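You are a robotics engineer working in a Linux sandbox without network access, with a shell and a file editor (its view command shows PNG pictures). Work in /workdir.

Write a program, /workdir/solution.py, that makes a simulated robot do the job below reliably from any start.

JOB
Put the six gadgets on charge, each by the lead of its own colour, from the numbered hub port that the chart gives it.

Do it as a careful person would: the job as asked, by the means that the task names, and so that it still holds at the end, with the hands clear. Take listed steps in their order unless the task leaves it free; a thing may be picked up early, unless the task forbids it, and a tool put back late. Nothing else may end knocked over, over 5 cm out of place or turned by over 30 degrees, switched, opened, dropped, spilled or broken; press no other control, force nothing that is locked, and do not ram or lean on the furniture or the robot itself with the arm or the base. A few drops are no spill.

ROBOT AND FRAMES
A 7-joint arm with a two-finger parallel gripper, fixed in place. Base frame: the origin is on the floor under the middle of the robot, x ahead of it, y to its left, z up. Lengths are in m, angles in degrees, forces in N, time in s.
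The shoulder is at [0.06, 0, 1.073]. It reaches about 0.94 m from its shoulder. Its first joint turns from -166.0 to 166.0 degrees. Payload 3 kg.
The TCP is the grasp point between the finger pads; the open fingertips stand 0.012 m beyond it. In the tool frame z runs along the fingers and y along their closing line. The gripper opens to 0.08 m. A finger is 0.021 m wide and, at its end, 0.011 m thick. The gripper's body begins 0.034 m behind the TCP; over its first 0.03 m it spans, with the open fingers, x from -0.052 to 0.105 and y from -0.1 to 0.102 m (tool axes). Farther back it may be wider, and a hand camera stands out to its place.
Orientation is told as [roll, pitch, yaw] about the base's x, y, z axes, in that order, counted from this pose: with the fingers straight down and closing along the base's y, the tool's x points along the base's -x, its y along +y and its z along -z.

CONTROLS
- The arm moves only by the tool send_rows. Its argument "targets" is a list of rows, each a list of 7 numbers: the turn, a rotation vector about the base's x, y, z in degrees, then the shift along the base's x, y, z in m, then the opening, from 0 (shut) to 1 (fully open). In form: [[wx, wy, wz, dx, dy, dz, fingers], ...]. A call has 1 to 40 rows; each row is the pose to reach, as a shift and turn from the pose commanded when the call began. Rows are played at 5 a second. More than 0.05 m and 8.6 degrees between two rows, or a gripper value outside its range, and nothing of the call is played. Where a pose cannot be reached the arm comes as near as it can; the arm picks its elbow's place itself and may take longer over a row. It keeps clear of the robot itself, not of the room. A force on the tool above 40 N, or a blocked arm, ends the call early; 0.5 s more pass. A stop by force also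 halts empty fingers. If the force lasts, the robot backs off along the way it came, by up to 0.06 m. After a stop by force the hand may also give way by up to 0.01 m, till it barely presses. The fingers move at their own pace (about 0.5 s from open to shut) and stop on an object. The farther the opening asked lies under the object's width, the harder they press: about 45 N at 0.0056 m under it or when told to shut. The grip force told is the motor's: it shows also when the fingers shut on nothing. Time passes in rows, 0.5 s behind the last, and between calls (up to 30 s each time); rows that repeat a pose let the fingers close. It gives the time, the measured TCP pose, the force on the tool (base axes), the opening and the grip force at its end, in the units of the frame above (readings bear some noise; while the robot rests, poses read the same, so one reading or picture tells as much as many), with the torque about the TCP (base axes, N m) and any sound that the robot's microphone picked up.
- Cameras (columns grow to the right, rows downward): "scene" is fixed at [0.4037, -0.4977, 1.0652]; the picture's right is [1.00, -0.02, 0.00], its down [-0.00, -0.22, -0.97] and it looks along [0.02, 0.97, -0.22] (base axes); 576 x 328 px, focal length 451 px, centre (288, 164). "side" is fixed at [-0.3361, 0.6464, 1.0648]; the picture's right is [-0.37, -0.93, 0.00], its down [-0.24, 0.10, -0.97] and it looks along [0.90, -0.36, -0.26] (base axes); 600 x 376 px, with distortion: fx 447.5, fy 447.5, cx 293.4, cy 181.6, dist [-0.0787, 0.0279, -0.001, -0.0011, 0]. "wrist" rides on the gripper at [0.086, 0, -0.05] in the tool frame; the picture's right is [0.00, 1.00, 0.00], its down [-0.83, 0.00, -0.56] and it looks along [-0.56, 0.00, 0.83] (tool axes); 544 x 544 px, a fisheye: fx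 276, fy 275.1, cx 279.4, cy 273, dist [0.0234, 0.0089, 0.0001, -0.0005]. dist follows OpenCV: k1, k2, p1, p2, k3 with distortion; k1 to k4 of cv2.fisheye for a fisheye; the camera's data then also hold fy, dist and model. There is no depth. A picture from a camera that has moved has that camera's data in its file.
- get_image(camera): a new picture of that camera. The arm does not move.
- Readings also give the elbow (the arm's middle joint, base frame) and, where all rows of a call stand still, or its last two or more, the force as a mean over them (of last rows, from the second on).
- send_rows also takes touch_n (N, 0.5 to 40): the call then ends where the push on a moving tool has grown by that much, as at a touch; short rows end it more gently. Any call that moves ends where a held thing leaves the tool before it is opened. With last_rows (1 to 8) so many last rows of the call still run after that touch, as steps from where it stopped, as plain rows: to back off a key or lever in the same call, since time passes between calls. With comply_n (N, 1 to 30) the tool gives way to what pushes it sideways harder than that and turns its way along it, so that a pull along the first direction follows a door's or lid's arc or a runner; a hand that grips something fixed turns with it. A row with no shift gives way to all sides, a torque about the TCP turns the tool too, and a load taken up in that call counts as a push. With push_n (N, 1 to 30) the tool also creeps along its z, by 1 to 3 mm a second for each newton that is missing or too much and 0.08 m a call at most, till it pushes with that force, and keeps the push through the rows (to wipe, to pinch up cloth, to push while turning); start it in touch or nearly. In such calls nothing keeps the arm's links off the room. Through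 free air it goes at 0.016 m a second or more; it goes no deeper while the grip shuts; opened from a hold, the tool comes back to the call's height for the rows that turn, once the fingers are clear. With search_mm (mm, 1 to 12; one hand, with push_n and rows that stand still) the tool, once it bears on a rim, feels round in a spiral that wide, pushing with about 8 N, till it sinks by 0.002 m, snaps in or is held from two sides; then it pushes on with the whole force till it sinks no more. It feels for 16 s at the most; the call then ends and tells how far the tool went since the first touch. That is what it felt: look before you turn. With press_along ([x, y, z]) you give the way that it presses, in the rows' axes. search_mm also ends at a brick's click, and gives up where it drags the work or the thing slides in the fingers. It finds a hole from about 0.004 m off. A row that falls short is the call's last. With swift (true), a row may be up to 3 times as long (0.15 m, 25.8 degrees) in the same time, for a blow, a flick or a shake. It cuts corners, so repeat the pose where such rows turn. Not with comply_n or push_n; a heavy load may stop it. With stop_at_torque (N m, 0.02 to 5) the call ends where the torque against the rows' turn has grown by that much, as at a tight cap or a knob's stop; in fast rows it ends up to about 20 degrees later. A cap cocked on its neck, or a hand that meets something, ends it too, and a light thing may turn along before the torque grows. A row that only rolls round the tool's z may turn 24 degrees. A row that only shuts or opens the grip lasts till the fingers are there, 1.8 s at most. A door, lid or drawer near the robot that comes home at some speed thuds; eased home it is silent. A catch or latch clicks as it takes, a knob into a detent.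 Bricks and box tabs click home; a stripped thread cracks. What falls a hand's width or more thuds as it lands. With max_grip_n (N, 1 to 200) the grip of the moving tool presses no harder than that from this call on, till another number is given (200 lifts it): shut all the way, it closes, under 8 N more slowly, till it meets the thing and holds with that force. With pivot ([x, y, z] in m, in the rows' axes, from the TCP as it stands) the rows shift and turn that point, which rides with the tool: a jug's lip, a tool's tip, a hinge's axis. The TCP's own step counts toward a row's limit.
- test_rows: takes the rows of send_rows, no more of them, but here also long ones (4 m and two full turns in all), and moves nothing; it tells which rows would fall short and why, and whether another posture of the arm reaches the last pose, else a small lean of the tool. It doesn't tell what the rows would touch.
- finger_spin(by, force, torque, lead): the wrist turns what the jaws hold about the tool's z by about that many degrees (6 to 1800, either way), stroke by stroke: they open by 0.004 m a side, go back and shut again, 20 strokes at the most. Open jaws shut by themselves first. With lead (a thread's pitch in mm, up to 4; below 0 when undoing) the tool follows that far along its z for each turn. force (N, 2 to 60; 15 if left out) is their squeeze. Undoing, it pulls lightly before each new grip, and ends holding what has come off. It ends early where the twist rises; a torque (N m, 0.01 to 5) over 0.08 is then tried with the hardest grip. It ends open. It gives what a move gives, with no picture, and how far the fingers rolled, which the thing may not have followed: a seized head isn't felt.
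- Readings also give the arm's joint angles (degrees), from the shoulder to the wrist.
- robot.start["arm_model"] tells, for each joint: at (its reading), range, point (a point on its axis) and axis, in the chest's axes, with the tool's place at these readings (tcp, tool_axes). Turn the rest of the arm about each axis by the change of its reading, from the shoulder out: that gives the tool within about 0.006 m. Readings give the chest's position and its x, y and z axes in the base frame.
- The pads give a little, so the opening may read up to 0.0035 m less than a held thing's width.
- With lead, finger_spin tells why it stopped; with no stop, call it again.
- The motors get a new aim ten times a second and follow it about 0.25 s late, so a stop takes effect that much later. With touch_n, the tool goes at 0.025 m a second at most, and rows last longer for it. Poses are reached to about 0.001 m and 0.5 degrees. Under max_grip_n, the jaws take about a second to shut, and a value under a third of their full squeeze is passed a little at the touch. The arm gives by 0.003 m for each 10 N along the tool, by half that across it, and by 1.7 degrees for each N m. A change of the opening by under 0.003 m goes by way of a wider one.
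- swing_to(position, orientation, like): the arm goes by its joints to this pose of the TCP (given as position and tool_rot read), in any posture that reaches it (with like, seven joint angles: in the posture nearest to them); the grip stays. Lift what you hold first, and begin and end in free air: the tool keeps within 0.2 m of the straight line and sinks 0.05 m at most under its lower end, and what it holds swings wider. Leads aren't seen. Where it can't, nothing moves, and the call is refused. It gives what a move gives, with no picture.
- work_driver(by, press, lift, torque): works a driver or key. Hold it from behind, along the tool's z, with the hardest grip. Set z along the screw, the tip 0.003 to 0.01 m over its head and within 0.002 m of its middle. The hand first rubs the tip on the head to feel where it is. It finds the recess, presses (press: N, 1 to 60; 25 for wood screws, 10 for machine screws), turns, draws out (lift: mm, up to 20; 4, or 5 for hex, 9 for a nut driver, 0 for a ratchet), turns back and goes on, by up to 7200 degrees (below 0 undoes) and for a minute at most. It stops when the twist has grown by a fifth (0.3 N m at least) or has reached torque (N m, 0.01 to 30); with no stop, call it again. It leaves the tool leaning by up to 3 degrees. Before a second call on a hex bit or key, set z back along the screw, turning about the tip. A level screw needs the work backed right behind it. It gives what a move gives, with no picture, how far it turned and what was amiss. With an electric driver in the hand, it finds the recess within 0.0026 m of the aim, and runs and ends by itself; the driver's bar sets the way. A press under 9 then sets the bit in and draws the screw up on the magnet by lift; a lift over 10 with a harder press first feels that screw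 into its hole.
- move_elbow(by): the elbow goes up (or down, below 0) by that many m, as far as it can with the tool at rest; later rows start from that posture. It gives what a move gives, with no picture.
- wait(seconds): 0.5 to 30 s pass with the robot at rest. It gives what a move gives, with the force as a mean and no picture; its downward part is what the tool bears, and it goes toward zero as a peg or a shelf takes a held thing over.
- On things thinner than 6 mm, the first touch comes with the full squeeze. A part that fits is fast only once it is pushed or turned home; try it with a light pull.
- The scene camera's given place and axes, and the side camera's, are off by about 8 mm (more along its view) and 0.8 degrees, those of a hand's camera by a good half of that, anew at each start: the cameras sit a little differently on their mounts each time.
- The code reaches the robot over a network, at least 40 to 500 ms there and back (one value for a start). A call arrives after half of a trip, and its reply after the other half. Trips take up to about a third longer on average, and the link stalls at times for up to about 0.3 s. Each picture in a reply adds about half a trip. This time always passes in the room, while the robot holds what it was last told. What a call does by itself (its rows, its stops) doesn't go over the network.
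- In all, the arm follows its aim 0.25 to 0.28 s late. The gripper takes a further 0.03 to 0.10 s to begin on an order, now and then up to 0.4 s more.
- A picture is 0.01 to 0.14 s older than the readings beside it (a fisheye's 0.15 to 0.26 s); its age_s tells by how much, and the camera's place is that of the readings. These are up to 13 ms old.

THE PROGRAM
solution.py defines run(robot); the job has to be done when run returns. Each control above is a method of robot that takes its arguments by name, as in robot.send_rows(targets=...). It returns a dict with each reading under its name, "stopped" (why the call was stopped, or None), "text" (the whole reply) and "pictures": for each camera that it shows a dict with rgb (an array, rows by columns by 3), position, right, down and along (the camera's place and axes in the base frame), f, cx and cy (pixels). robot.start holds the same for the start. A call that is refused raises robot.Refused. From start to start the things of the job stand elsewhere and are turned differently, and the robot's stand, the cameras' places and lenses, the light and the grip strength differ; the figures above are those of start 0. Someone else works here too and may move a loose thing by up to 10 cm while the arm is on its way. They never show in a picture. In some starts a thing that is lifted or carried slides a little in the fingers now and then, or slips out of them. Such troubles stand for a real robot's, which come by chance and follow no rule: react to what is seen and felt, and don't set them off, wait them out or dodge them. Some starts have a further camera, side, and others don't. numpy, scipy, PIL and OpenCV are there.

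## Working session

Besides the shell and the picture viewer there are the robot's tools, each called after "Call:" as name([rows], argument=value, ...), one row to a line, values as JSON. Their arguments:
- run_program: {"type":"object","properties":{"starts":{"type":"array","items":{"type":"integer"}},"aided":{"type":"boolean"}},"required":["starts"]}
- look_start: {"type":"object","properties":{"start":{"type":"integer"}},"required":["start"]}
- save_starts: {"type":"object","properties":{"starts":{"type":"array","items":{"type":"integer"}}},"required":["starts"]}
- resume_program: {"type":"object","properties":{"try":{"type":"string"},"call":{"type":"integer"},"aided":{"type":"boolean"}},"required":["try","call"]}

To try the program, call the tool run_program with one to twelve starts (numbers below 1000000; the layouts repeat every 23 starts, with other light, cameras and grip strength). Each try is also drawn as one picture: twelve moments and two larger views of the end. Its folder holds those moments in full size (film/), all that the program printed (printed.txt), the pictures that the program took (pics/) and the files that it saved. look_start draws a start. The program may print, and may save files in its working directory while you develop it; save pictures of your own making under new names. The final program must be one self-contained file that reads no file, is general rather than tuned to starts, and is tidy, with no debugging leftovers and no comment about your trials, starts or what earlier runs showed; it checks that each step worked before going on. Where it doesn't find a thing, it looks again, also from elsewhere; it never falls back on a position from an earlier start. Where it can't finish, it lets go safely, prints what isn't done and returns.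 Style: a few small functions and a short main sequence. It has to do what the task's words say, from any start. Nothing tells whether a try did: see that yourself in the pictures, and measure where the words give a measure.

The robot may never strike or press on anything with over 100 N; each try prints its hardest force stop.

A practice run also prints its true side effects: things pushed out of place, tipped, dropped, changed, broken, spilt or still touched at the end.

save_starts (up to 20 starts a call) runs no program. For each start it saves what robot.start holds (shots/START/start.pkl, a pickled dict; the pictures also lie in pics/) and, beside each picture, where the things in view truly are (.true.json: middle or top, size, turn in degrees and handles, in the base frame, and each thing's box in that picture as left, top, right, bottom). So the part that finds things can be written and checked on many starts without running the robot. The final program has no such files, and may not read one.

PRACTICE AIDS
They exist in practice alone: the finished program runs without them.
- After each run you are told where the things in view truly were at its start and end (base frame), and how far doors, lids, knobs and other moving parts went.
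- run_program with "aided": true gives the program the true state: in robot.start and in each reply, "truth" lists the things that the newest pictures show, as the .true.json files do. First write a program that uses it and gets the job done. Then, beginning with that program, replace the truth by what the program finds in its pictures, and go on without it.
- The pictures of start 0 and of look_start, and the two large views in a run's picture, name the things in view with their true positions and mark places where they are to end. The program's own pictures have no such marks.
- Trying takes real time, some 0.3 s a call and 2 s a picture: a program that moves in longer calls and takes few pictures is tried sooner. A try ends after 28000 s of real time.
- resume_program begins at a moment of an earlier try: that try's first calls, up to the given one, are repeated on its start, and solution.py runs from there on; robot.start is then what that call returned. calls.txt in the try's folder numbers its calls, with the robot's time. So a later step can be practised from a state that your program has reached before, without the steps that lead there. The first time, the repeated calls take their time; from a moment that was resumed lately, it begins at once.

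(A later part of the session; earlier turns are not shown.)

Call:
run_program(starts=[24,27,30,32,34,35,37,38,40,41,42,45], aided=true)

```text
start 24: the program ran to its end; ended at 34 s after 23 calls; force stops 0; side effects: none; picture: runs/021_start24/film.png
truly, at the start (base frame, m): charging lead middle [0.409, 0.28, 0.742]; hub plug middle [0.482, 0.361, 0.744], turned -57.0 degrees; gadget plug middle [0.51, 0.317, 0.744], turned -57.0 degrees; charging lead middle [0.133, 0.487, 0.742]; hub plug middle [0.213, 0.56, 0.744], turned -62.0 degrees; gadget plug middle [0.237, 0.514, 0.744], turned -62.0 degrees; charging lead middle [0.535, 0.115, 0.743]; hub plug middle [0.631, 0.169, 0.744], turned -69.0 degrees; gadget plug middle [0.639, 0.119, 0.744], turned -74.0 degrees; charging lead middle [0.285, 0.285, 0.743]; hub plug middle [0.324, 0.386, 0.744], turned -34.0 degrees; gadget plug middle [0.366, 0.356, 0.744], turned -35.0 degrees; charging lead middle [0.345, 0.317, 0.742]; hub plug middle [0.383, 0.418, 0.744], turned -35.0 degrees; gadget plug middle [0.426, 0.388, 0.744], turned -35.0 degrees; charging lead middle [0.515, 0.126, 0.744]
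truly, at the end (base frame, m): charging lead middle [0.409, 0.28, 0.742]; hub plug middle [0.482, 0.361, 0.744], turned -57.0 degrees; gadget plug middle [0.51, 0.317, 0.744], turned -57.0 degrees; charging lead middle [0.133, 0.487, 0.742]; hub plug middle [0.213, 0.56, 0.744], turned -62.0 degrees; gadget plug middle [0.237, 0.514, 0.744], turned -62.0 degrees; charging lead middle [0.535, 0.115, 0.743]; hub plug middle [0.631, 0.169, 0.744], turned -69.0 degrees; gadget plug middle [0.639, 0.119, 0.744], turned -74.0 degrees; charging lead middle [0.285, 0.285, 0.743]; hub plug middle [0.324, 0.386, 0.744], turned -34.0 degrees; gadget plug middle [0.366, 0.356, 0.744], turned -35.0 degrees; charging lead middle [0.345, 0.317, 0.742]; hub plug middle [0.383, 0.418, 0.744], turned -35.0 degrees; gadget plug middle [0.426, 0.388, 0.744], turned -35.0 degrees; charging lead middle [0.515, 0.126, 0.744]

start 27: the program ran to its end; ended at 39 s after 27 calls; force stops 0; side effects: none; picture: runs/021_start27/film.png
truly, at the start (base frame, m): charging lead middle [0.512, 0.264, 0.742]; hub plug middle [0.545, 0.367, 0.744], turned -32.0 degrees; gadget plug middle [0.589, 0.339, 0.744], turned -32.0 degrees; charging lead middle [0.301, 0.388, 0.742]; hub plug middle [0.393, 0.445, 0.744], turned -72.0 degrees; gadget plug middle [0.408, 0.396, 0.744], turned -72.0 degrees; charging lead middle [0.663, 0.097, 0.743]; hub plug middle [0.732, 0.182, 0.744], turned -51.0 degrees; gadget plug middle [0.76, 0.139, 0.744], turned -54.0 degrees; charging lead middle [0.373, 0.404, 0.746]; hub plug middle [0.417, 0.502, 0.744], turned -41.0 degrees; gadget plug middle [0.456, 0.467, 0.744], turned -41.0 degrees; charging lead middle [0.409, 0.351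, 0.742]; hub plug middle [0.484, 0.43, 0.744], turned -58.0 degrees; gadget plug middle [0.511, 0.385, 0.744], turned -58.0 degrees; charging lead middle [0.636, 0.131, 0.743]
truly, at the end (base frame, m): charging lead middle [0.512, 0.264, 0.742]; hub plug middle [0.545, 0.367, 0.744], turned -32.0 degrees; gadget plug middle [0.589, 0.339, 0.744], turned -32.0 degrees; charging lead middle [0.301, 0.388, 0.742]; hub plug middle [0.393, 0.445, 0.744], turned -72.0 degrees; gadget plug middle [0.408, 0.396, 0.744], turned -72.0 degrees; charging lead middle [0.663, 0.097, 0.743]; hub plug middle [0.732, 0.182, 0.744], turned -51.0 degrees; gadget plug middle [0.76, 0.139, 0.744], turned -54.0 degrees; charging lead middle [0.373, 0.404, 0.746]; hub plug middle [0.417, 0.502, 0.744], turned -41.0 degrees; gadget plug middle [0.456, 0.467, 0.744], turned -41.0 degrees; charging lead middle [0.409, 0.351, 0.742]; hub plug middle [0.484, 0.43, 0.744], turned -58.0 degrees; gadget plug middle [0.511, 0.385, 0.744], turned -58.0 degrees; charging lead middle [0.636, 0.131, 0.743]

start 30: the program ran to its end; ended at 47 s after 28 calls; force stops 0; side effects: none; picture: runs/021_start30/film.png
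truly, at the start (base frame, m): charging lead middle [0.43, 0.279, 0.742]; hub plug middle [0.493, 0.368, 0.744], turned -50.0 degrees; gadget plug middle [0.526, 0.328, 0.744], turned -50.0 degrees; charging lead middle [0.183, 0.521, 0.743]; hub plug middle [0.283, 0.577, 0.744], turned -75.0 degrees; gadget plug middle [0.29, 0.496, 0.744], turned -87.0 degrees; charging lead middle [0.528, 0.131, 0.742]; hub plug middle [0.551, 0.237, 0.744], turned -26.0 degrees; gadget plug middle [0.597, 0.213, 0.744], turned -26.0 degrees; charging lead middle [0.28, 0.508, 0.742]; hub plug middle [0.362, 0.576, 0.744], turned -71.0 degrees; gadget plug middle [0.387, 0.531, 0.744], turned -63.0 degrees; charging lead middle [0.376, 0.368, 0.742]; hub plug middle [0.432, 0.461, 0.744], turned -45.0 degrees; gadget plug middle [0.468, 0.424, 0.744], turned -45.0 degrees; charging lead middle [0.609, 0.183, 0.743]
truly, at the end (base frame, m): charging lead middle [0.43, 0.279, 0.742]; hub plug middle [0.493, 0.368, 0.744], turned -50.0 degrees; gadget plug middle [0.526, 0.328, 0.744], turned -50.0 degrees; charging lead middle [0.183, 0.521, 0.743]; hub plug middle [0.283, 0.577, 0.744], turned -75.0 degrees; gadget plug middle [0.29, 0.496, 0.744], turned -87.0 degrees; charging lead middle [0.528, 0.131, 0.742]; hub plug middle [0.551, 0.237, 0.744], turned -26.0 degrees; gadget plug middle [0.597, 0.213, 0.744], turned -26.0 degrees; charging lead middle [0.28, 0.508, 0.742]; hub plug middle [0.362, 0.576, 0.744], turned -71.0 degrees; gadget plug middle [0.387, 0.531, 0.744], turned -63.0 degrees; charging lead middle [0.376, 0.368, 0.742]; hub plug middle [0.432, 0.461, 0.744], turned -45.0 degrees; gadget plug middle [0.468, 0.424, 0.744], turned -45.0 degrees; charging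 lead middle [0.609, 0.183, 0.743]

start 32: the program ran to its end; ended at 43 s after 27 calls; force stops 0; side effects: none; picture: runs/021_start32/film.png
truly, at the start (base frame, m): charging lead middle [0.499, 0.236, 0.742]; hub plug middle [0.554, 0.33, 0.744], turned -44.0 degrees; gadget plug middle [0.59, 0.293, 0.744], turned -44.0 degrees; charging lead middle [0.25, 0.509, 0.742]; hub plug middle [0.321, 0.595, 0.744], turned -48.0 degrees; gadget plug middle [0.346, 0.55, 0.744], turned -49.0 degrees; charging lead middle [0.653, 0.13, 0.742]; hub plug middle [0.727, 0.209, 0.744], turned -57.0 degrees; gadget plug middle [0.755, 0.165, 0.744], turned -57.0 degrees; charging lead middle [0.301, 0.435, 0.742]; hub plug middle [0.38, 0.508, 0.744], turned -59.0 degrees; gadget plug middle [0.405, 0.463, 0.744], turned -62.0 degrees; charging lead middle [0.418, 0.326, 0.742]; hub plug middle [0.457, 0.427, 0.744], turned -35.0 degrees; gadget plug middle [0.499, 0.397, 0.744], turned -35.0 degrees; charging lead middle [0.551, 0.117, 0.742]
truly, at the end (base frame, m): charging lead middle [0.499, 0.236, 0.742]; hub plug middle [0.554, 0.33, 0.744], turned -44.0 degrees; gadget plug middle [0.59, 0.293, 0.744], turned -44.0 degrees; charging lead middle [0.25, 0.509, 0.742]; hub plug middle [0.321, 0.595, 0.744], turned -48.0 degrees; gadget plug middle [0.346, 0.55, 0.744], turned -49.0 degrees; charging lead middle [0.653, 0.13, 0.742]; hub plug middle [0.727, 0.209, 0.744], turned -57.0 degrees; gadget plug middle [0.755, 0.165, 0.744], turned -57.0 degrees; charging lead middle [0.301, 0.435, 0.742]; hub plug middle [0.38, 0.508, 0.744], turned -59.0 degrees; gadget plug middle [0.405, 0.463, 0.744], turned -62.0 degrees; charging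 lead middle [0.418, 0.326, 0.742]; hub plug middle [0.457, 0.427, 0.744], turned -35.0 degrees; gadget plug middle [0.499, 0.397, 0.744], turned -35.0 degrees; charging lead middle [0.551, 0.117, 0.742]

start 34: the program ran to its end; ended at 42 s after 26 calls; force stops 0; side effects: none; picture: runs/021_start34/film.png
truly, at the start (base frame, m): charging lead middle [0.57, 0.268, 0.742]; hub plug middle [0.627, 0.36, 0.744], turned -46.0 degrees; gadget plug middle [0.663, 0.323, 0.744], turned -46.0 degrees; charging lead middle [0.369, 0.531, 0.742]; hub plug middle [0.404, 0.631, 0.744], turned -40.0 degrees; gadget plug middle [0.45, 0.605, 0.744], turned -34.0 degrees; charging lead middle [0.748, 0.032, 0.742]; hub plug middle [0.739, 0.14, 0.744], turned -9.0 degrees; gadget plug middle [0.79, 0.131, 0.744], turned -9.0 degrees; charging lead middle [0.372, 0.481, 0.744]; hub plug middle [0.465, 0.533, 0.744], turned -72.0 degrees; gadget plug middle [0.475, 0.5, 0.744], turned -69.0 degrees; charging lead middle [0.443, 0.327, 0.742]; hub plug middle [0.521, 0.402, 0.744], turned -60.0 degrees; gadget plug middle [0.546, 0.356, 0.744], turned -60.0 degrees; charging lead middle [0.635, 0.129, 0.742]
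truly, at the end (base frame, m): charging lead middle [0.57, 0.268, 0.742]; hub plug middle [0.627, 0.36, 0.744], turned -46.0 degrees; gadget plug middle [0.663, 0.323, 0.744], turned -46.0 degrees; charging lead middle [0.369, 0.531, 0.742]; hub plug middle [0.404, 0.631, 0.744], turned -40.0 degrees; gadget plug middle [0.45, 0.605, 0.744], turned -34.0 degrees; charging lead middle [0.748, 0.032, 0.742]; hub plug middle [0.739, 0.14, 0.744], turned -9.0 degrees; gadget plug middle [0.79, 0.131, 0.744], turned -9.0 degrees; charging lead middle [0.372, 0.481, 0.744]; hub plug middle [0.465, 0.533, 0.744], turned -72.0 degrees; gadget plug middle [0.475, 0.5, 0.744], turned -69.0 degrees; charging lead middle [0.443, 0.327, 0.742]; hub plug middle [0.521, 0.402, 0.744], turned -60.0 degrees; gadget plug middle [0.546, 0.356, 0.744], turned -60.0 degrees; charging lead middle [0.635, 0.129, 0.742]

start 35: the program ran to its end; ended at 32 s after 22 calls; force stops 0; side effects: none; picture: runs/021_start35/film.png
truly, at the start (base frame, m): charging lead middle [0.487, 0.211, 0.742]; hub plug middle [0.551, 0.299, 0.744], turned -50.0 degrees; gadget plug middle [0.584, 0.259, 0.744], turned -50.0 degrees; charging lead middle [0.321, 0.358, 0.742]; hub plug middle [0.321, 0.467, 0.744], turned -14.0 degrees; gadget plug middle [0.372, 0.453, 0.744], turned -14.0 degrees; charging lead middle [0.678, 0.01, 0.742]; hub plug middle [0.681, 0.118, 0.744], turned -16.0 degrees; gadget plug middle [0.73, 0.104, 0.744], turned -15.0 degrees; charging lead middle [0.406, 0.346, 0.742]; hub plug middle [0.45, 0.452, 0.744], turned -32.0 degrees; gadget plug middle [0.487, 0.406, 0.744], turned -33.0 degrees; charging lead middle [0.442, 0.27, 0.742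]; hub plug middle [0.496, 0.359, 0.744], turned -43.0 degrees; gadget plug middle [0.533, 0.332, 0.744], turned -49.0 degrees; charging lead middle [0.639, 0.137, 0.742]
truly, at the end (base frame, m): charging lead middle [0.487, 0.211, 0.742]; hub plug middle [0.551, 0.299, 0.744], turned -50.0 degrees; gadget plug middle [0.584, 0.259, 0.744], turned -50.0 degrees; charging lead middle [0.321, 0.358, 0.742]; hub plug middle [0.321, 0.467, 0.744], turned -14.0 degrees; gadget plug middle [0.372, 0.453, 0.744], turned -14.0 degrees; charging lead middle [0.678, 0.01, 0.742]; hub plug middle [0.681, 0.118, 0.744], turned -16.0 degrees; gadget plug middle [0.73, 0.104, 0.744], turned -15.0 degrees; charging lead middle [0.406, 0.346, 0.742]; hub plug middle [0.45, 0.452, 0.744], turned -32.0 degrees; gadget plug middle [0.487, 0.406, 0.744], turned -33.0 degrees; charging lead middle [0.442, 0.27, 0.742]; hub plug middle [0.496, 0.359, 0.744], turned -43.0 degrees; gadget plug middle [0.533, 0.332, 0.744], turned -49.0 degrees; charging lead middle [0.639, 0.137, 0.742]

start 37: the program ran to its end; ended at 40 s after 21 calls; force stops 0; side effects: none; picture: runs/021_start37/film.png
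truly, at the start (base frame, m): charging lead middle [0.506, 0.199, 0.742]; hub plug middle [0.551, 0.297, 0.744], turned -39.0 degrees; gadget plug middle [0.592, 0.264, 0.744], turned -39.0 degrees; charging lead middle [0.27, 0.422, 0.743]; hub plug middle [0.337, 0.514, 0.744], turned -44.0 degrees; gadget plug middle [0.351, 0.476, 0.744], turned -36.0 degrees; charging lead middle [0.576, -0.032, 0.741]; hub plug middle [0.616, 0.068, 0.744], turned -36.0 degrees; gadget plug middle [0.658, 0.037, 0.744], turned -36.0 degrees; charging lead middle [0.318, 0.383, 0.743]; hub plug middle [0.407, 0.445, 0.744], turned -68.0 degrees; gadget plug middle [0.425, 0.396, 0.744], turned -69.0 degrees; charging lead middle [0.397, 0.233, 0.742]; hub plug middle [0.433, 0.335, 0.744], turned -33.0 degrees; gadget plug middle [0.476, 0.306, 0.744], turned -33.0 degrees; charging lead middle [0.438, 0.097, 0.74]
truly, at the end (base frame, m): charging lead middle [0.506, 0.199, 0.742]; hub plug middle [0.551, 0.297, 0.744], turned -39.0 degrees; gadget plug middle [0.592, 0.264, 0.744], turned -39.0 degrees; charging lead middle [0.27, 0.422, 0.743]; hub plug middle [0.337, 0.514, 0.744], turned -44.0 degrees; gadget plug middle [0.351, 0.476, 0.744], turned -36.0 degrees; charging lead middle [0.576, -0.032, 0.741]; hub plug middle [0.616, 0.068, 0.744], turned -36.0 degrees; gadget plug middle [0.658, 0.037, 0.744], turned -36.0 degrees; charging lead middle [0.318, 0.383, 0.743]; hub plug middle [0.407, 0.445, 0.744], turned -68.0 degrees; gadget plug middle [0.425, 0.396, 0.744], turned -69.0 degrees; charging lead middle [0.397, 0.233, 0.742]; hub plug middle [0.433, 0.335, 0.744], turned -33.0 degrees; gadget plug middle [0.476, 0.306, 0.744], turned -33.0 degrees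; charging lead middle [0.438, 0.097, 0.74]

start 38: the program ran to its end; ended at 39 s after 26 calls; force stops 0; side effects: none; picture: runs/021_start38/film.png
truly, at the start (base frame, m): charging lead middle [0.447, 0.232, 0.742]; hub plug middle [0.496, 0.329, 0.744], turned -41.0 degrees; gadget plug middle [0.535, 0.295, 0.744], turned -41.0 degrees; charging lead middle [0.214, 0.378, 0.741]; hub plug middle [0.256, 0.475, 0.744], turned -38.0 degrees; gadget plug middle [0.285, 0.457, 0.744], turned -30.0 degrees; charging lead middle [0.668, 0.155, 0.742]; hub plug middle [0.744, 0.232, 0.744], turned -59.0 degrees; gadget plug middle [0.771, 0.187, 0.744], turned -59.0 degrees; charging lead middle [0.301, 0.395, 0.742]; hub plug middle [0.384, 0.464, 0.744], turned -63.0 degrees; gadget plug middle [0.406, 0.417, 0.744], turned -64.0 degrees; charging lead middle [0.388, 0.355, 0.742]; hub plug middle [0.453, 0.444, 0.744], turned -55.0 degrees; gadget plug middle [0.482, 0.401, 0.744], turned -55.0 degrees; charging lead middle [0.555, 0.197, 0.742]
truly, at the end (base frame, m): charging lead middle [0.447, 0.232, 0.742]; hub plug middle [0.496, 0.329, 0.744], turned -41.0 degrees; gadget plug middle [0.535, 0.295, 0.744], turned -41.0 degrees; charging lead middle [0.214, 0.378, 0.741]; hub plug middle [0.256, 0.475, 0.744], turned -38.0 degrees; gadget plug middle [0.285, 0.457, 0.744], turned -30.0 degrees; charging lead middle [0.668, 0.155, 0.742]; hub plug middle [0.744, 0.232, 0.744], turned -59.0 degrees; gadget plug middle [0.771, 0.187, 0.744], turned -59.0 degrees; charging lead middle [0.301, 0.395, 0.742]; hub plug middle [0.384, 0.464, 0.744], turned -63.0 degrees; gadget plug middle [0.406, 0.417, 0.744], turned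 -64.0 degrees; charging lead middle [0.388, 0.355, 0.742]; hub plug middle [0.453, 0.444, 0.744], turned -55.0 degrees; gadget plug middle [0.482, 0.401, 0.744], turned -55.0 degrees; charging lead middle [0.555, 0.197, 0.742]

start 40: the program ran to its end; ended at 33 s after 21 calls; force stops 0; side effects: none; picture: runs/021_start40/film.png
truly, at the start (base frame, m): charging lead middle [0.481, 0.173, 0.742]; hub plug middle [0.531, 0.269, 0.744], turned -41.0 degrees; gadget plug middle [0.569, 0.234, 0.744], turned -41.0 degrees; charging lead middle [0.2, 0.397, 0.742]; hub plug middle [0.294, 0.451, 0.744], turned -74.0 degrees; gadget plug middle [0.308, 0.401, 0.744], turned -74.0 degrees; charging lead middle [0.611, -0.013, 0.742]; hub plug middle [0.664, 0.084, 0.744], turned -40.0 degrees; gadget plug middle [0.697, 0.045, 0.744], turned -45.0 degrees; charging lead middle [0.379, 0.299, 0.742]; hub plug middle [0.402, 0.405, 0.744], turned -26.0 degrees; gadget plug middle [0.448, 0.382, 0.744], turned -26.0 degrees; charging lead middle [0.441, 0.235, 0.742]; hub plug middle [0.473, 0.338, 0.744], turned -31.0 degrees; gadget plug middle [0.517, 0.311, 0.744], turned -31.0 degrees; charging lead middle [0.576, 0.097, 0.742]
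truly, at the end (base frame, m): charging lead middle [0.481, 0.173, 0.742]; hub plug middle [0.531, 0.269, 0.744], turned -41.0 degrees; gadget plug middle [0.569, 0.234, 0.744], turned -41.0 degrees; charging lead middle [0.2, 0.397, 0.742]; hub plug middle [0.294, 0.451, 0.744], turned -74.0 degrees; gadget plug middle [0.308, 0.401, 0.744], turned -74.0 degrees; charging lead middle [0.611, -0.013, 0.742]; hub plug middle [0.664, 0.084, 0.744], turned -40.0 degrees; gadget plug middle [0.697, 0.045, 0.744], turned -45.0 degrees; charging lead middle [0.379, 0.299, 0.742]; hub plug middle [0.402, 0.405, 0.744], turned -26.0 degrees; gadget plug middle [0.448, 0.382, 0.744], turned -26.0 degrees; charging lead middle [0.441, 0.235, 0.742]; hub plug middle [0.473, 0.338, 0.744], turned -31.0 degrees; gadget plug middle [0.517, 0.311, 0.744], turned -31.0 degrees; charging lead middle [0.576, 0.097, 0.742]

start 41: the program ran to its end; ended at 44 s after 23 calls; force stops 0; side effects: none; picture: runs/021_start41/film.png
truly, at the start (base frame, m): charging lead middle [0.427, 0.194, 0.742]; hub plug middle [0.504, 0.272, 0.744], turned -58.0 degrees; gadget plug middle [0.528, 0.225, 0.744], turned -59.0 degrees; charging lead middle [0.197, 0.447, 0.742]; hub plug middle [0.298, 0.487, 0.744], turned -82.0 degrees; gadget plug middle [0.304, 0.435, 0.744], turned -82.0 degrees; charging lead middle [0.583, 0.026, 0.743]; hub plug middle [0.656, 0.107, 0.744], turned -56.0 degrees; gadget plug middle [0.684, 0.063, 0.744], turned -56.0 degrees; charging lead middle [0.354, 0.247, 0.743]; hub plug middle [0.372, 0.355, 0.744], turned -22.0 degrees; gadget plug middle [0.42, 0.331, 0.744], turned -26.0 degrees; charging lead middle [0.401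, 0.297, 0.742]; hub plug middle [0.462, 0.386, 0.744], turned -48.0 degrees; gadget plug middle [0.497, 0.347, 0.744], turned -47.0 degrees; charging lead middle [0.623, 0.086, 0.742]
truly, at the end (base frame, m): charging lead middle [0.427, 0.194, 0.742]; hub plug middle [0.504, 0.272, 0.744], turned -58.0 degrees; gadget plug middle [0.528, 0.225, 0.744], turned -59.0 degrees; charging lead middle [0.197, 0.447, 0.742]; hub plug middle [0.298, 0.487, 0.744], turned -82.0 degrees; gadget plug middle [0.304, 0.435, 0.744], turned -82.0 degrees; charging lead middle [0.583, 0.026, 0.743]; hub plug middle [0.656, 0.107, 0.744], turned -56.0 degrees; gadget plug middle [0.684, 0.063, 0.744], turned -56.0 degrees; charging lead middle [0.354, 0.247, 0.743]; hub plug middle [0.372, 0.355, 0.744], turned -22.0 degrees; gadget plug middle [0.42, 0.331, 0.744], turned -26.0 degrees; charging lead middle [0.401, 0.297, 0.742]; hub plug middle [0.462, 0.386, 0.744], turned -48.0 degrees; gadget plug middle [0.497, 0.347, 0.744], turned -47.0 degrees; charging lead middle [0.623, 0.086, 0.742]

start 42: the program ran to its end; ended at 35 s after 23 calls; force stops 0; side effects: none; picture: runs/021_start42/film.png
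truly, at the start (base frame, m): charging lead middle [0.524, 0.253, 0.742]; hub plug middle [0.566, 0.353, 0.744], turned -36.0 degrees; gadget plug middle [0.607, 0.322, 0.744], turned -36.0 degrees; charging lead middle [0.359, 0.569, 0.742]; hub plug middle [0.367, 0.671, 0.744], turned -9.0 degrees; gadget plug middle [0.418, 0.662, 0.744], turned -9.0 degrees; charging lead middle [0.719, 0.171, 0.742]; hub plug middle [0.78, 0.262, 0.744], turned -48.0 degrees; gadget plug middle [0.814, 0.222, 0.744], turned -48.0 degrees; charging lead middle [0.318, 0.451, 0.742]; hub plug middle [0.393, 0.529, 0.744], turned -58.0 degrees; gadget plug middle [0.42, 0.485, 0.744], turned -58.0 degrees; charging lead middle [0.477, 0.321, 0.742]; hub plug middle [0.49, 0.429, 0.744], turned -21.0 degrees; gadget plug middle [0.538, 0.41, 0.744], turned -21.0 degrees; charging lead middle [0.57, 0.15, 0.742]
truly, at the end (base frame, m): charging lead middle [0.524, 0.253, 0.742]; hub plug middle [0.566, 0.353, 0.744], turned -36.0 degrees; gadget plug middle [0.607, 0.322, 0.744], turned -36.0 degrees; charging lead middle [0.359, 0.569, 0.742]; hub plug middle [0.367, 0.671, 0.744], turned -9.0 degrees; gadget plug middle [0.418, 0.662, 0.744], turned -9.0 degrees; charging lead middle [0.719, 0.171, 0.742]; hub plug middle [0.78, 0.262, 0.744], turned -48.0 degrees; gadget plug middle [0.814, 0.222, 0.744], turned -48.0 degrees; charging lead middle [0.318, 0.451, 0.742]; hub plug middle [0.393, 0.529, 0.744], turned -58.0 degrees; gadget plug middle [0.42, 0.485, 0.744], turned -58.0 degrees; charging lead middle [0.477, 0.321, 0.742]; hub plug middle [0.49, 0.429, 0.744], turned -21.0 degrees; gadget plug middle [0.538, 0.41, 0.744], turned -21.0 degrees; charging lead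 middle [0.57, 0.15, 0.742]

start 45: the program ran to its end; ended at 144 s after 90 calls; force stops 0; side effects: none; picture: runs/021_start45/film.png
truly, at the start (base frame, m): charging lead middle [0.481, -0.226, 0.742]; hub plug middle [0.586, -0.199, 0.744], turned -89.0 degrees; gadget plug middle [0.585, -0.251, 0.744], turned -89.0 degrees; charging lead middle [0.506, 0.161, 0.742]; hub plug middle [0.608, 0.125, 0.744], turned -123.0 degrees; gadget plug middle [0.579, 0.082, 0.744], turned -123.0 degrees; charging lead middle [0.44, -0.387, 0.742]; hub plug middle [0.531, -0.327, 0.744], turned -71.0 degrees; gadget plug middle [0.547, -0.377, 0.744], turned -71.0 degrees; charging lead middle [0.412, -0.105, 0.742]; hub plug middle [0.479, -0.02, 0.744], turned -52.0 degrees; gadget plug middle [0.51, -0.061, 0.744], turned -52.0 degrees; charging lead middle [0.474, -0.091, 0.746]; hub plug middle [0.58, -0.079, 0.744], turned -98.0 degrees; gadget plug middle [0.572, -0.131, 0.744], turned -98.0 degrees; charging lead middle [0.496, -0.36, 0.747]
truly, at the end (base frame, m): charging lead middle [0.481, -0.226, 0.742]; hub plug middle [0.586, -0.199, 0.744], turned -89.0 degrees; gadget plug middle [0.585, -0.251, 0.744], turned -89.0 degrees; charging lead middle [0.506, 0.161, 0.742]; hub plug middle [0.608, 0.125, 0.744], turned -123.0 degrees; gadget plug middle [0.579, 0.082, 0.744], turned -123.0 degrees; charging lead middle [0.44, -0.387, 0.742]; hub plug middle [0.531, -0.327, 0.744], turned -71.0 degrees; gadget plug middle [0.547, -0.377, 0.744], turned -71.0 degrees; charging lead middle [0.412, -0.105, 0.742]; hub plug middle [0.479, -0.02, 0.744], turned -52.0 degrees; gadget plug middle [0.51, -0.061, 0.744], turned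 -52.0 degrees; charging lead middle [0.474, -0.091, 0.746]; hub plug middle [0.58, -0.079, 0.744], turned -98.0 degrees; gadget plug middle [0.572, -0.131, 0.744], turned -98.0 degrees; charging lead middle [0.496, -0.36, 0.747]
```

```bash
cd /workdir && ls && ls runs | tail -30 && wc -l src/* && cat mk.sh && for d in runs/021_*; do echo "== $d"; cat $d/log.txt | head -30; done
```

```text
__pycache__
dev.py
devtools.py
ev.py
ev2.py
exp.py
lg.py
lib.py
m2.py
mk.sh
mont.py
ovs.py
pics
runs
shots
show.py
solution.py
src
src_v1
start0
t1.py
t2.py
t3.py
t4.py
t5.py
t6.py
t7.py
t8.py
v
017_start21
018_start0
018_start13
018_start2
018_start20
018_start21
018_start5
019_start0
019_start13
019_start21
019_start3
019_start6
020_start0
020_start13
020_start21
020_start3
020_start6
020_start8
021_start24
021_start27
021_start30
021_start32
021_start34
021_start35
021_start37
021_start38
021_start40
021_start41
021_start42
021_start45
   92 src/a_geo.py
   64 src/b_view.py
  264 src/c_station.py
  198 src/d_arm.py
  117 src/e_plugs.py
  433 src/f_job.py
 1168 total
#!/bin/bash
# ./mk.sh [experiment.py] -> development build; ./mk.sh final -> clean build
if [ "$1" = final ]; then cat src/[a-y]_*.py | grep -v '#D$' > solution.py; else cat src/[a-y]_*.py devtools.py $1 > solution.py; fi
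python3 -m py_compile solution.py
== runs/021_start24
 18 dz -1.2 front -0.283 {'blue': 0, 'red': 1, 'yellow': 2, 'green': 3, 'black': 4, 'white': 5}
 18 sock 0.1 chart 0.18 like [0.68, 0.26, 0.52] err [0.13 0.47] 30
 18 sockets off [0.9 0.7 1.1] origin [0.522 0.432 0.741]
 23 plugs {'red': ['15/0.79', '11/0.76'], 'yellow': ['14/0.75', '11/0.74'], 'green': ['14/0.71', '9/0.70'], 'blue': ['13/0.63', '9/0.62'], 'white': ['16/0.85', '13/0.84', '5/0.56'], 'black': ['13/0.75', '10/0.74']}
 23 END t 33.1
== runs/021_start27
 23 dz 0.1 front -0.285 {'blue': 0, 'red': 1, 'yellow': 2, 'green': 3, 'black': 4, 'white': 5}
 23 sock 0.12 chart 0.13 like [0.27, 0.55, 0.33] err [0.12 0.46] 30
 23 sockets off [0.7 0.9 1.7] origin [0.594 0.432 0.74 ]
 27 plugs {'red': ['14/0.77', '10/0.74'], 'yellow': ['11/0.77', '15/0.76'], 'green': ['13/0.69', '9/0.64'], 'blue': ['14/0.72'], 'white': ['12/0.86', '15/0.85'], 'black': ['13/0.76', '10/0.76']}
 27 END t 38.8
== runs/021_start30
 24 dz -0.1 front -0.285 {'blue': 0, 'red': 1, 'yellow': 2, 'green': 3, 'black': 4, 'white': 5}
 24 sock 0.11 chart 0.22 like [0.66, 0.27, 0.52] err [0.12 0.3 ] 30
 24 sockets off [0.5 0.9 0.3] origin [0.559 0.467 0.74 ]
 28 plugs {'red': ['15/0.79', '11/0.75'], 'yellow': ['12/0.73', '15/0.71'], 'green': ['13/0.72', '11/0.69'], 'blue': ['10/0.73', '13/0.68'], 'white': ['12/0.86', '16/0.86'], 'black': ['14/0.80', '10/0.78']}
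 28 END t 46.3
== runs/021_start32
 23 dz -1.3 front -0.284 {'blue': 0, 'red': 1, 'yellow': 2, 'green': 3, 'black': 4, 'white': 5}
 23 sock 0.12 chart 0.17 like [0.3, 0.5, 0.11] err [0.11 0.32] 30
 23 sockets off [0.2 0.2 0.9] origin [0.594 0.431 0.741]
 27 plugs {'red': ['14/0.82', '10/0.80'], 'yellow': ['12/0.78', '16/0.77'], 'green': ['13/0.78', '11/0.75'], 'blue': ['15/0.75', '11/0.75'], 'white': ['15/0.87', '12/0.86'], 'black': ['15/0.76', '12/0.74']}
 27 END t 42.5
== runs/021_start34
 22 dz -0.0 front -0.285 {'blue': 0, 'red': 1, 'yellow': 2, 'green': 3, 'black': 4, 'white': 5}
 22 sock 0.11 chart 0.11 like [0.62, 0.27, 0.5] err [0.11 0.45] 29
 22 sockets off [0.6 0.8 0.8] origin [0.666 0.432 0.74 ]
 26 plugs {'red': ['15/0.81', '11/0.79'], 'yellow': ['16/0.73', '11/0.73'], 'green': ['14/0.70', '10/0.68'], 'blue': ['10/0.74', '14/0.70'], 'white': ['14/0.87', '12/0.86'], 'black': ['14/0.81', '11/0.78']}
 26 END t 41.3
== runs/021_start35
 17 dz 1.6 front -0.285 {'blue': 0, 'red': 1, 'yellow': 2, 'green': 3, 'black': 4, 'white': 5}
 17 sock 0.11 chart 0.17 like [0.26, 0.31, 0.5] err [0.1  0.25] 30
 17 sockets off [0.5 1.8 1. ] origin [0.629 0.396 0.738]
 22 plugs {'red': ['15/0.81', '11/0.77'], 'yellow': ['12/0.79', '16/0.79'], 'green': ['14/0.74', '10/0.70'], 'blue': ['10/0.78', '14/0.77'], 'white': ['15/0.86', '13/0.86'], 'black': ['14/0.83', '10/0.82']}
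 22 END t 31.8
== runs/021_start37
 16 dz -1.6 front -0.283 {'blue': 0, 'red': 1, 'yellow': 2, 'green': 3, 'black': 4, 'white': 5}
 16 sock 0.14 chart 0.29 like [0.66, 0.27, 0.26] err [0.08 0.25] 29
 16 sockets off [0.4 0.6 0.7] origin [0.594 0.362 0.742]
 21 plugs {'red': ['15/0.83', '12/0.81'], 'yellow': ['12/0.79', '16/0.77'], 'green': ['13/0.74', '9/0.71'], 'blue': ['10/0.76', '14/0.75'], 'white': ['13/0.74', '12/0.72'], 'black': ['14/0.70', '10/0.67']}
 21 END t 38.6
== runs/021_start38
 22 dz -0.5 front -0.284 {'blue': 0, 'red': 1, 'yellow': 2, 'green': 3, 'black': 4, 'white': 5}
 22 sock 0.11 chart 0.17 like [-0.05, 0.49, 0.29] err [0.14 0.42] 30
 22 sockets off [1.1 0.9 1.5] origin [0.594 0.431 0.741]
 26 plugs {'red': ['15/0.80', '11/0.77'], 'yellow': ['15/0.77', '12/0.77'], 'green': ['15/0.78', '11/0.77'], 'blue': ['15/0.75', '11/0.75'], 'white': ['13/0.82', '14/0.77'], 'black': ['15/0.83', '11/0.82']}
 26 END t 38.3
== runs/021_start40
 16 dz -1.0 front -0.282 {'blue': 0, 'red': 1, 'yellow': 2, 'green': 3, 'black': 4, 'white': 5}
 16 sock 0.11 chart 0.13 like [0.68, 0.28, 0.32] err [0.19 0.53] 28
 16 sockets off [0.3 0.5 1.2] origin [0.594 0.36  0.741]
 21 plugs {'red': ['15/0.81', '11/0.77'], 'yellow': ['12/0.79', '15/0.78'], 'green': ['13/0.69', '9/0.65'], 'blue': ['10/0.71', '13/0.71'], 'white': ['15/0.86', '13/0.86'], 'black': ['14/0.82', '10/0.78']}
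 21 END t 32.5
== runs/021_start41
 18 dz 0.4 front -0.285 {'blue': 0, 'red': 1, 'yellow': 2, 'green': 3, 'black': 4, 'white': 5}
 18 sock 0.14 chart 0.14 like [0.68, 0.26, 0.31] err [0.1  0.33] 30
 18 sockets off [0.2 1.  0.7] origin [0.595 0.361 0.74 ]
 23 plugs {'red': ['15/0.79', '11/0.77'], 'yellow': ['15/0.79', '12/0.77'], 'green': ['15/0.73', '10/0.71'], 'blue': ['10/0.69', '13/0.67'], 'white': ['12/0.86', '14/0.86'], 'black': ['11/0.79', '14/0.79']}
 23 END t 43.0
== runs/021_start42
 19 dz 0.3 front -0.285 {'blue': 0, 'red': 1, 'yellow': 2, 'green': 3, 'black': 4, 'white': 5}
 19 sock 0.09 chart 0.16 like [0.66, 0.52, 0.27] err [0.11 0.39] 31
 19 sockets off [0.3 0.9 0.5] origin [0.629 0.467 0.74 ]
 23 plugs {'red': ['14/0.79', '11/0.76'], 'yellow': ['15/0.72', '11/0.71'], 'green': ['13/0.71', '10/0.67'], 'blue': ['10/0.71', '13/0.70'], 'white': ['15/0.86', '13/0.86'], 'black': ['10/0.75', '13/0.75']}
 23 END t 34.3
== runs/021_start45
  1     REFUSED swing_to it found no way there; nothing moved [-57. -39.   7. 148.   5.  72. -55.] [-37. -52.  18. 151.  14.  81. -39.]
  2     REFUSED swing_to it found no way there; nothing moved [-46. -45.  12. 149.   9.  76. -46.] [-37. -52.  18. 151.  14.  81. -39.]
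  3     REFUSED swing_to it found no way there; nothing moved [-41. -49.  14. 150.  11.  79. -42.] [-37. -52.  18. 151.  14.  81. -39.]
 21 !! Looking again: the gadgets' sockets do not all show
 41 !! Looking again: the hub's ports do not show
 61 !! Looking again: the hub's ports do not show
 82 dz -0.0 front -0.35 {'blue': 0, 'red': 1, 'yellow': 2, 'green': 3, 'black': 4, 'white': 5}
 82 sock 0.12 chart 0.22 like [0.26, 0.24, 0.61] err [0.08 0.28] 28
 82 sockets off [0.6 0.2 0.4] origin [ 0.675 -0.166  0.74 ]
 87 plugs {'red': ['14/0.83', '11/0.81'], 'yellow': ['15/0.81', '11/0.65', '5/0.51', '7/0.40'], 'green': ['12/0.74', '15/0.63'], 'blue': ['15/0.73', '10/0.73'], 'white': ['11/0.87', '14/0.86'], 'black': ['15/0.83', '11/0.80']}
 87 END t 142.8
```

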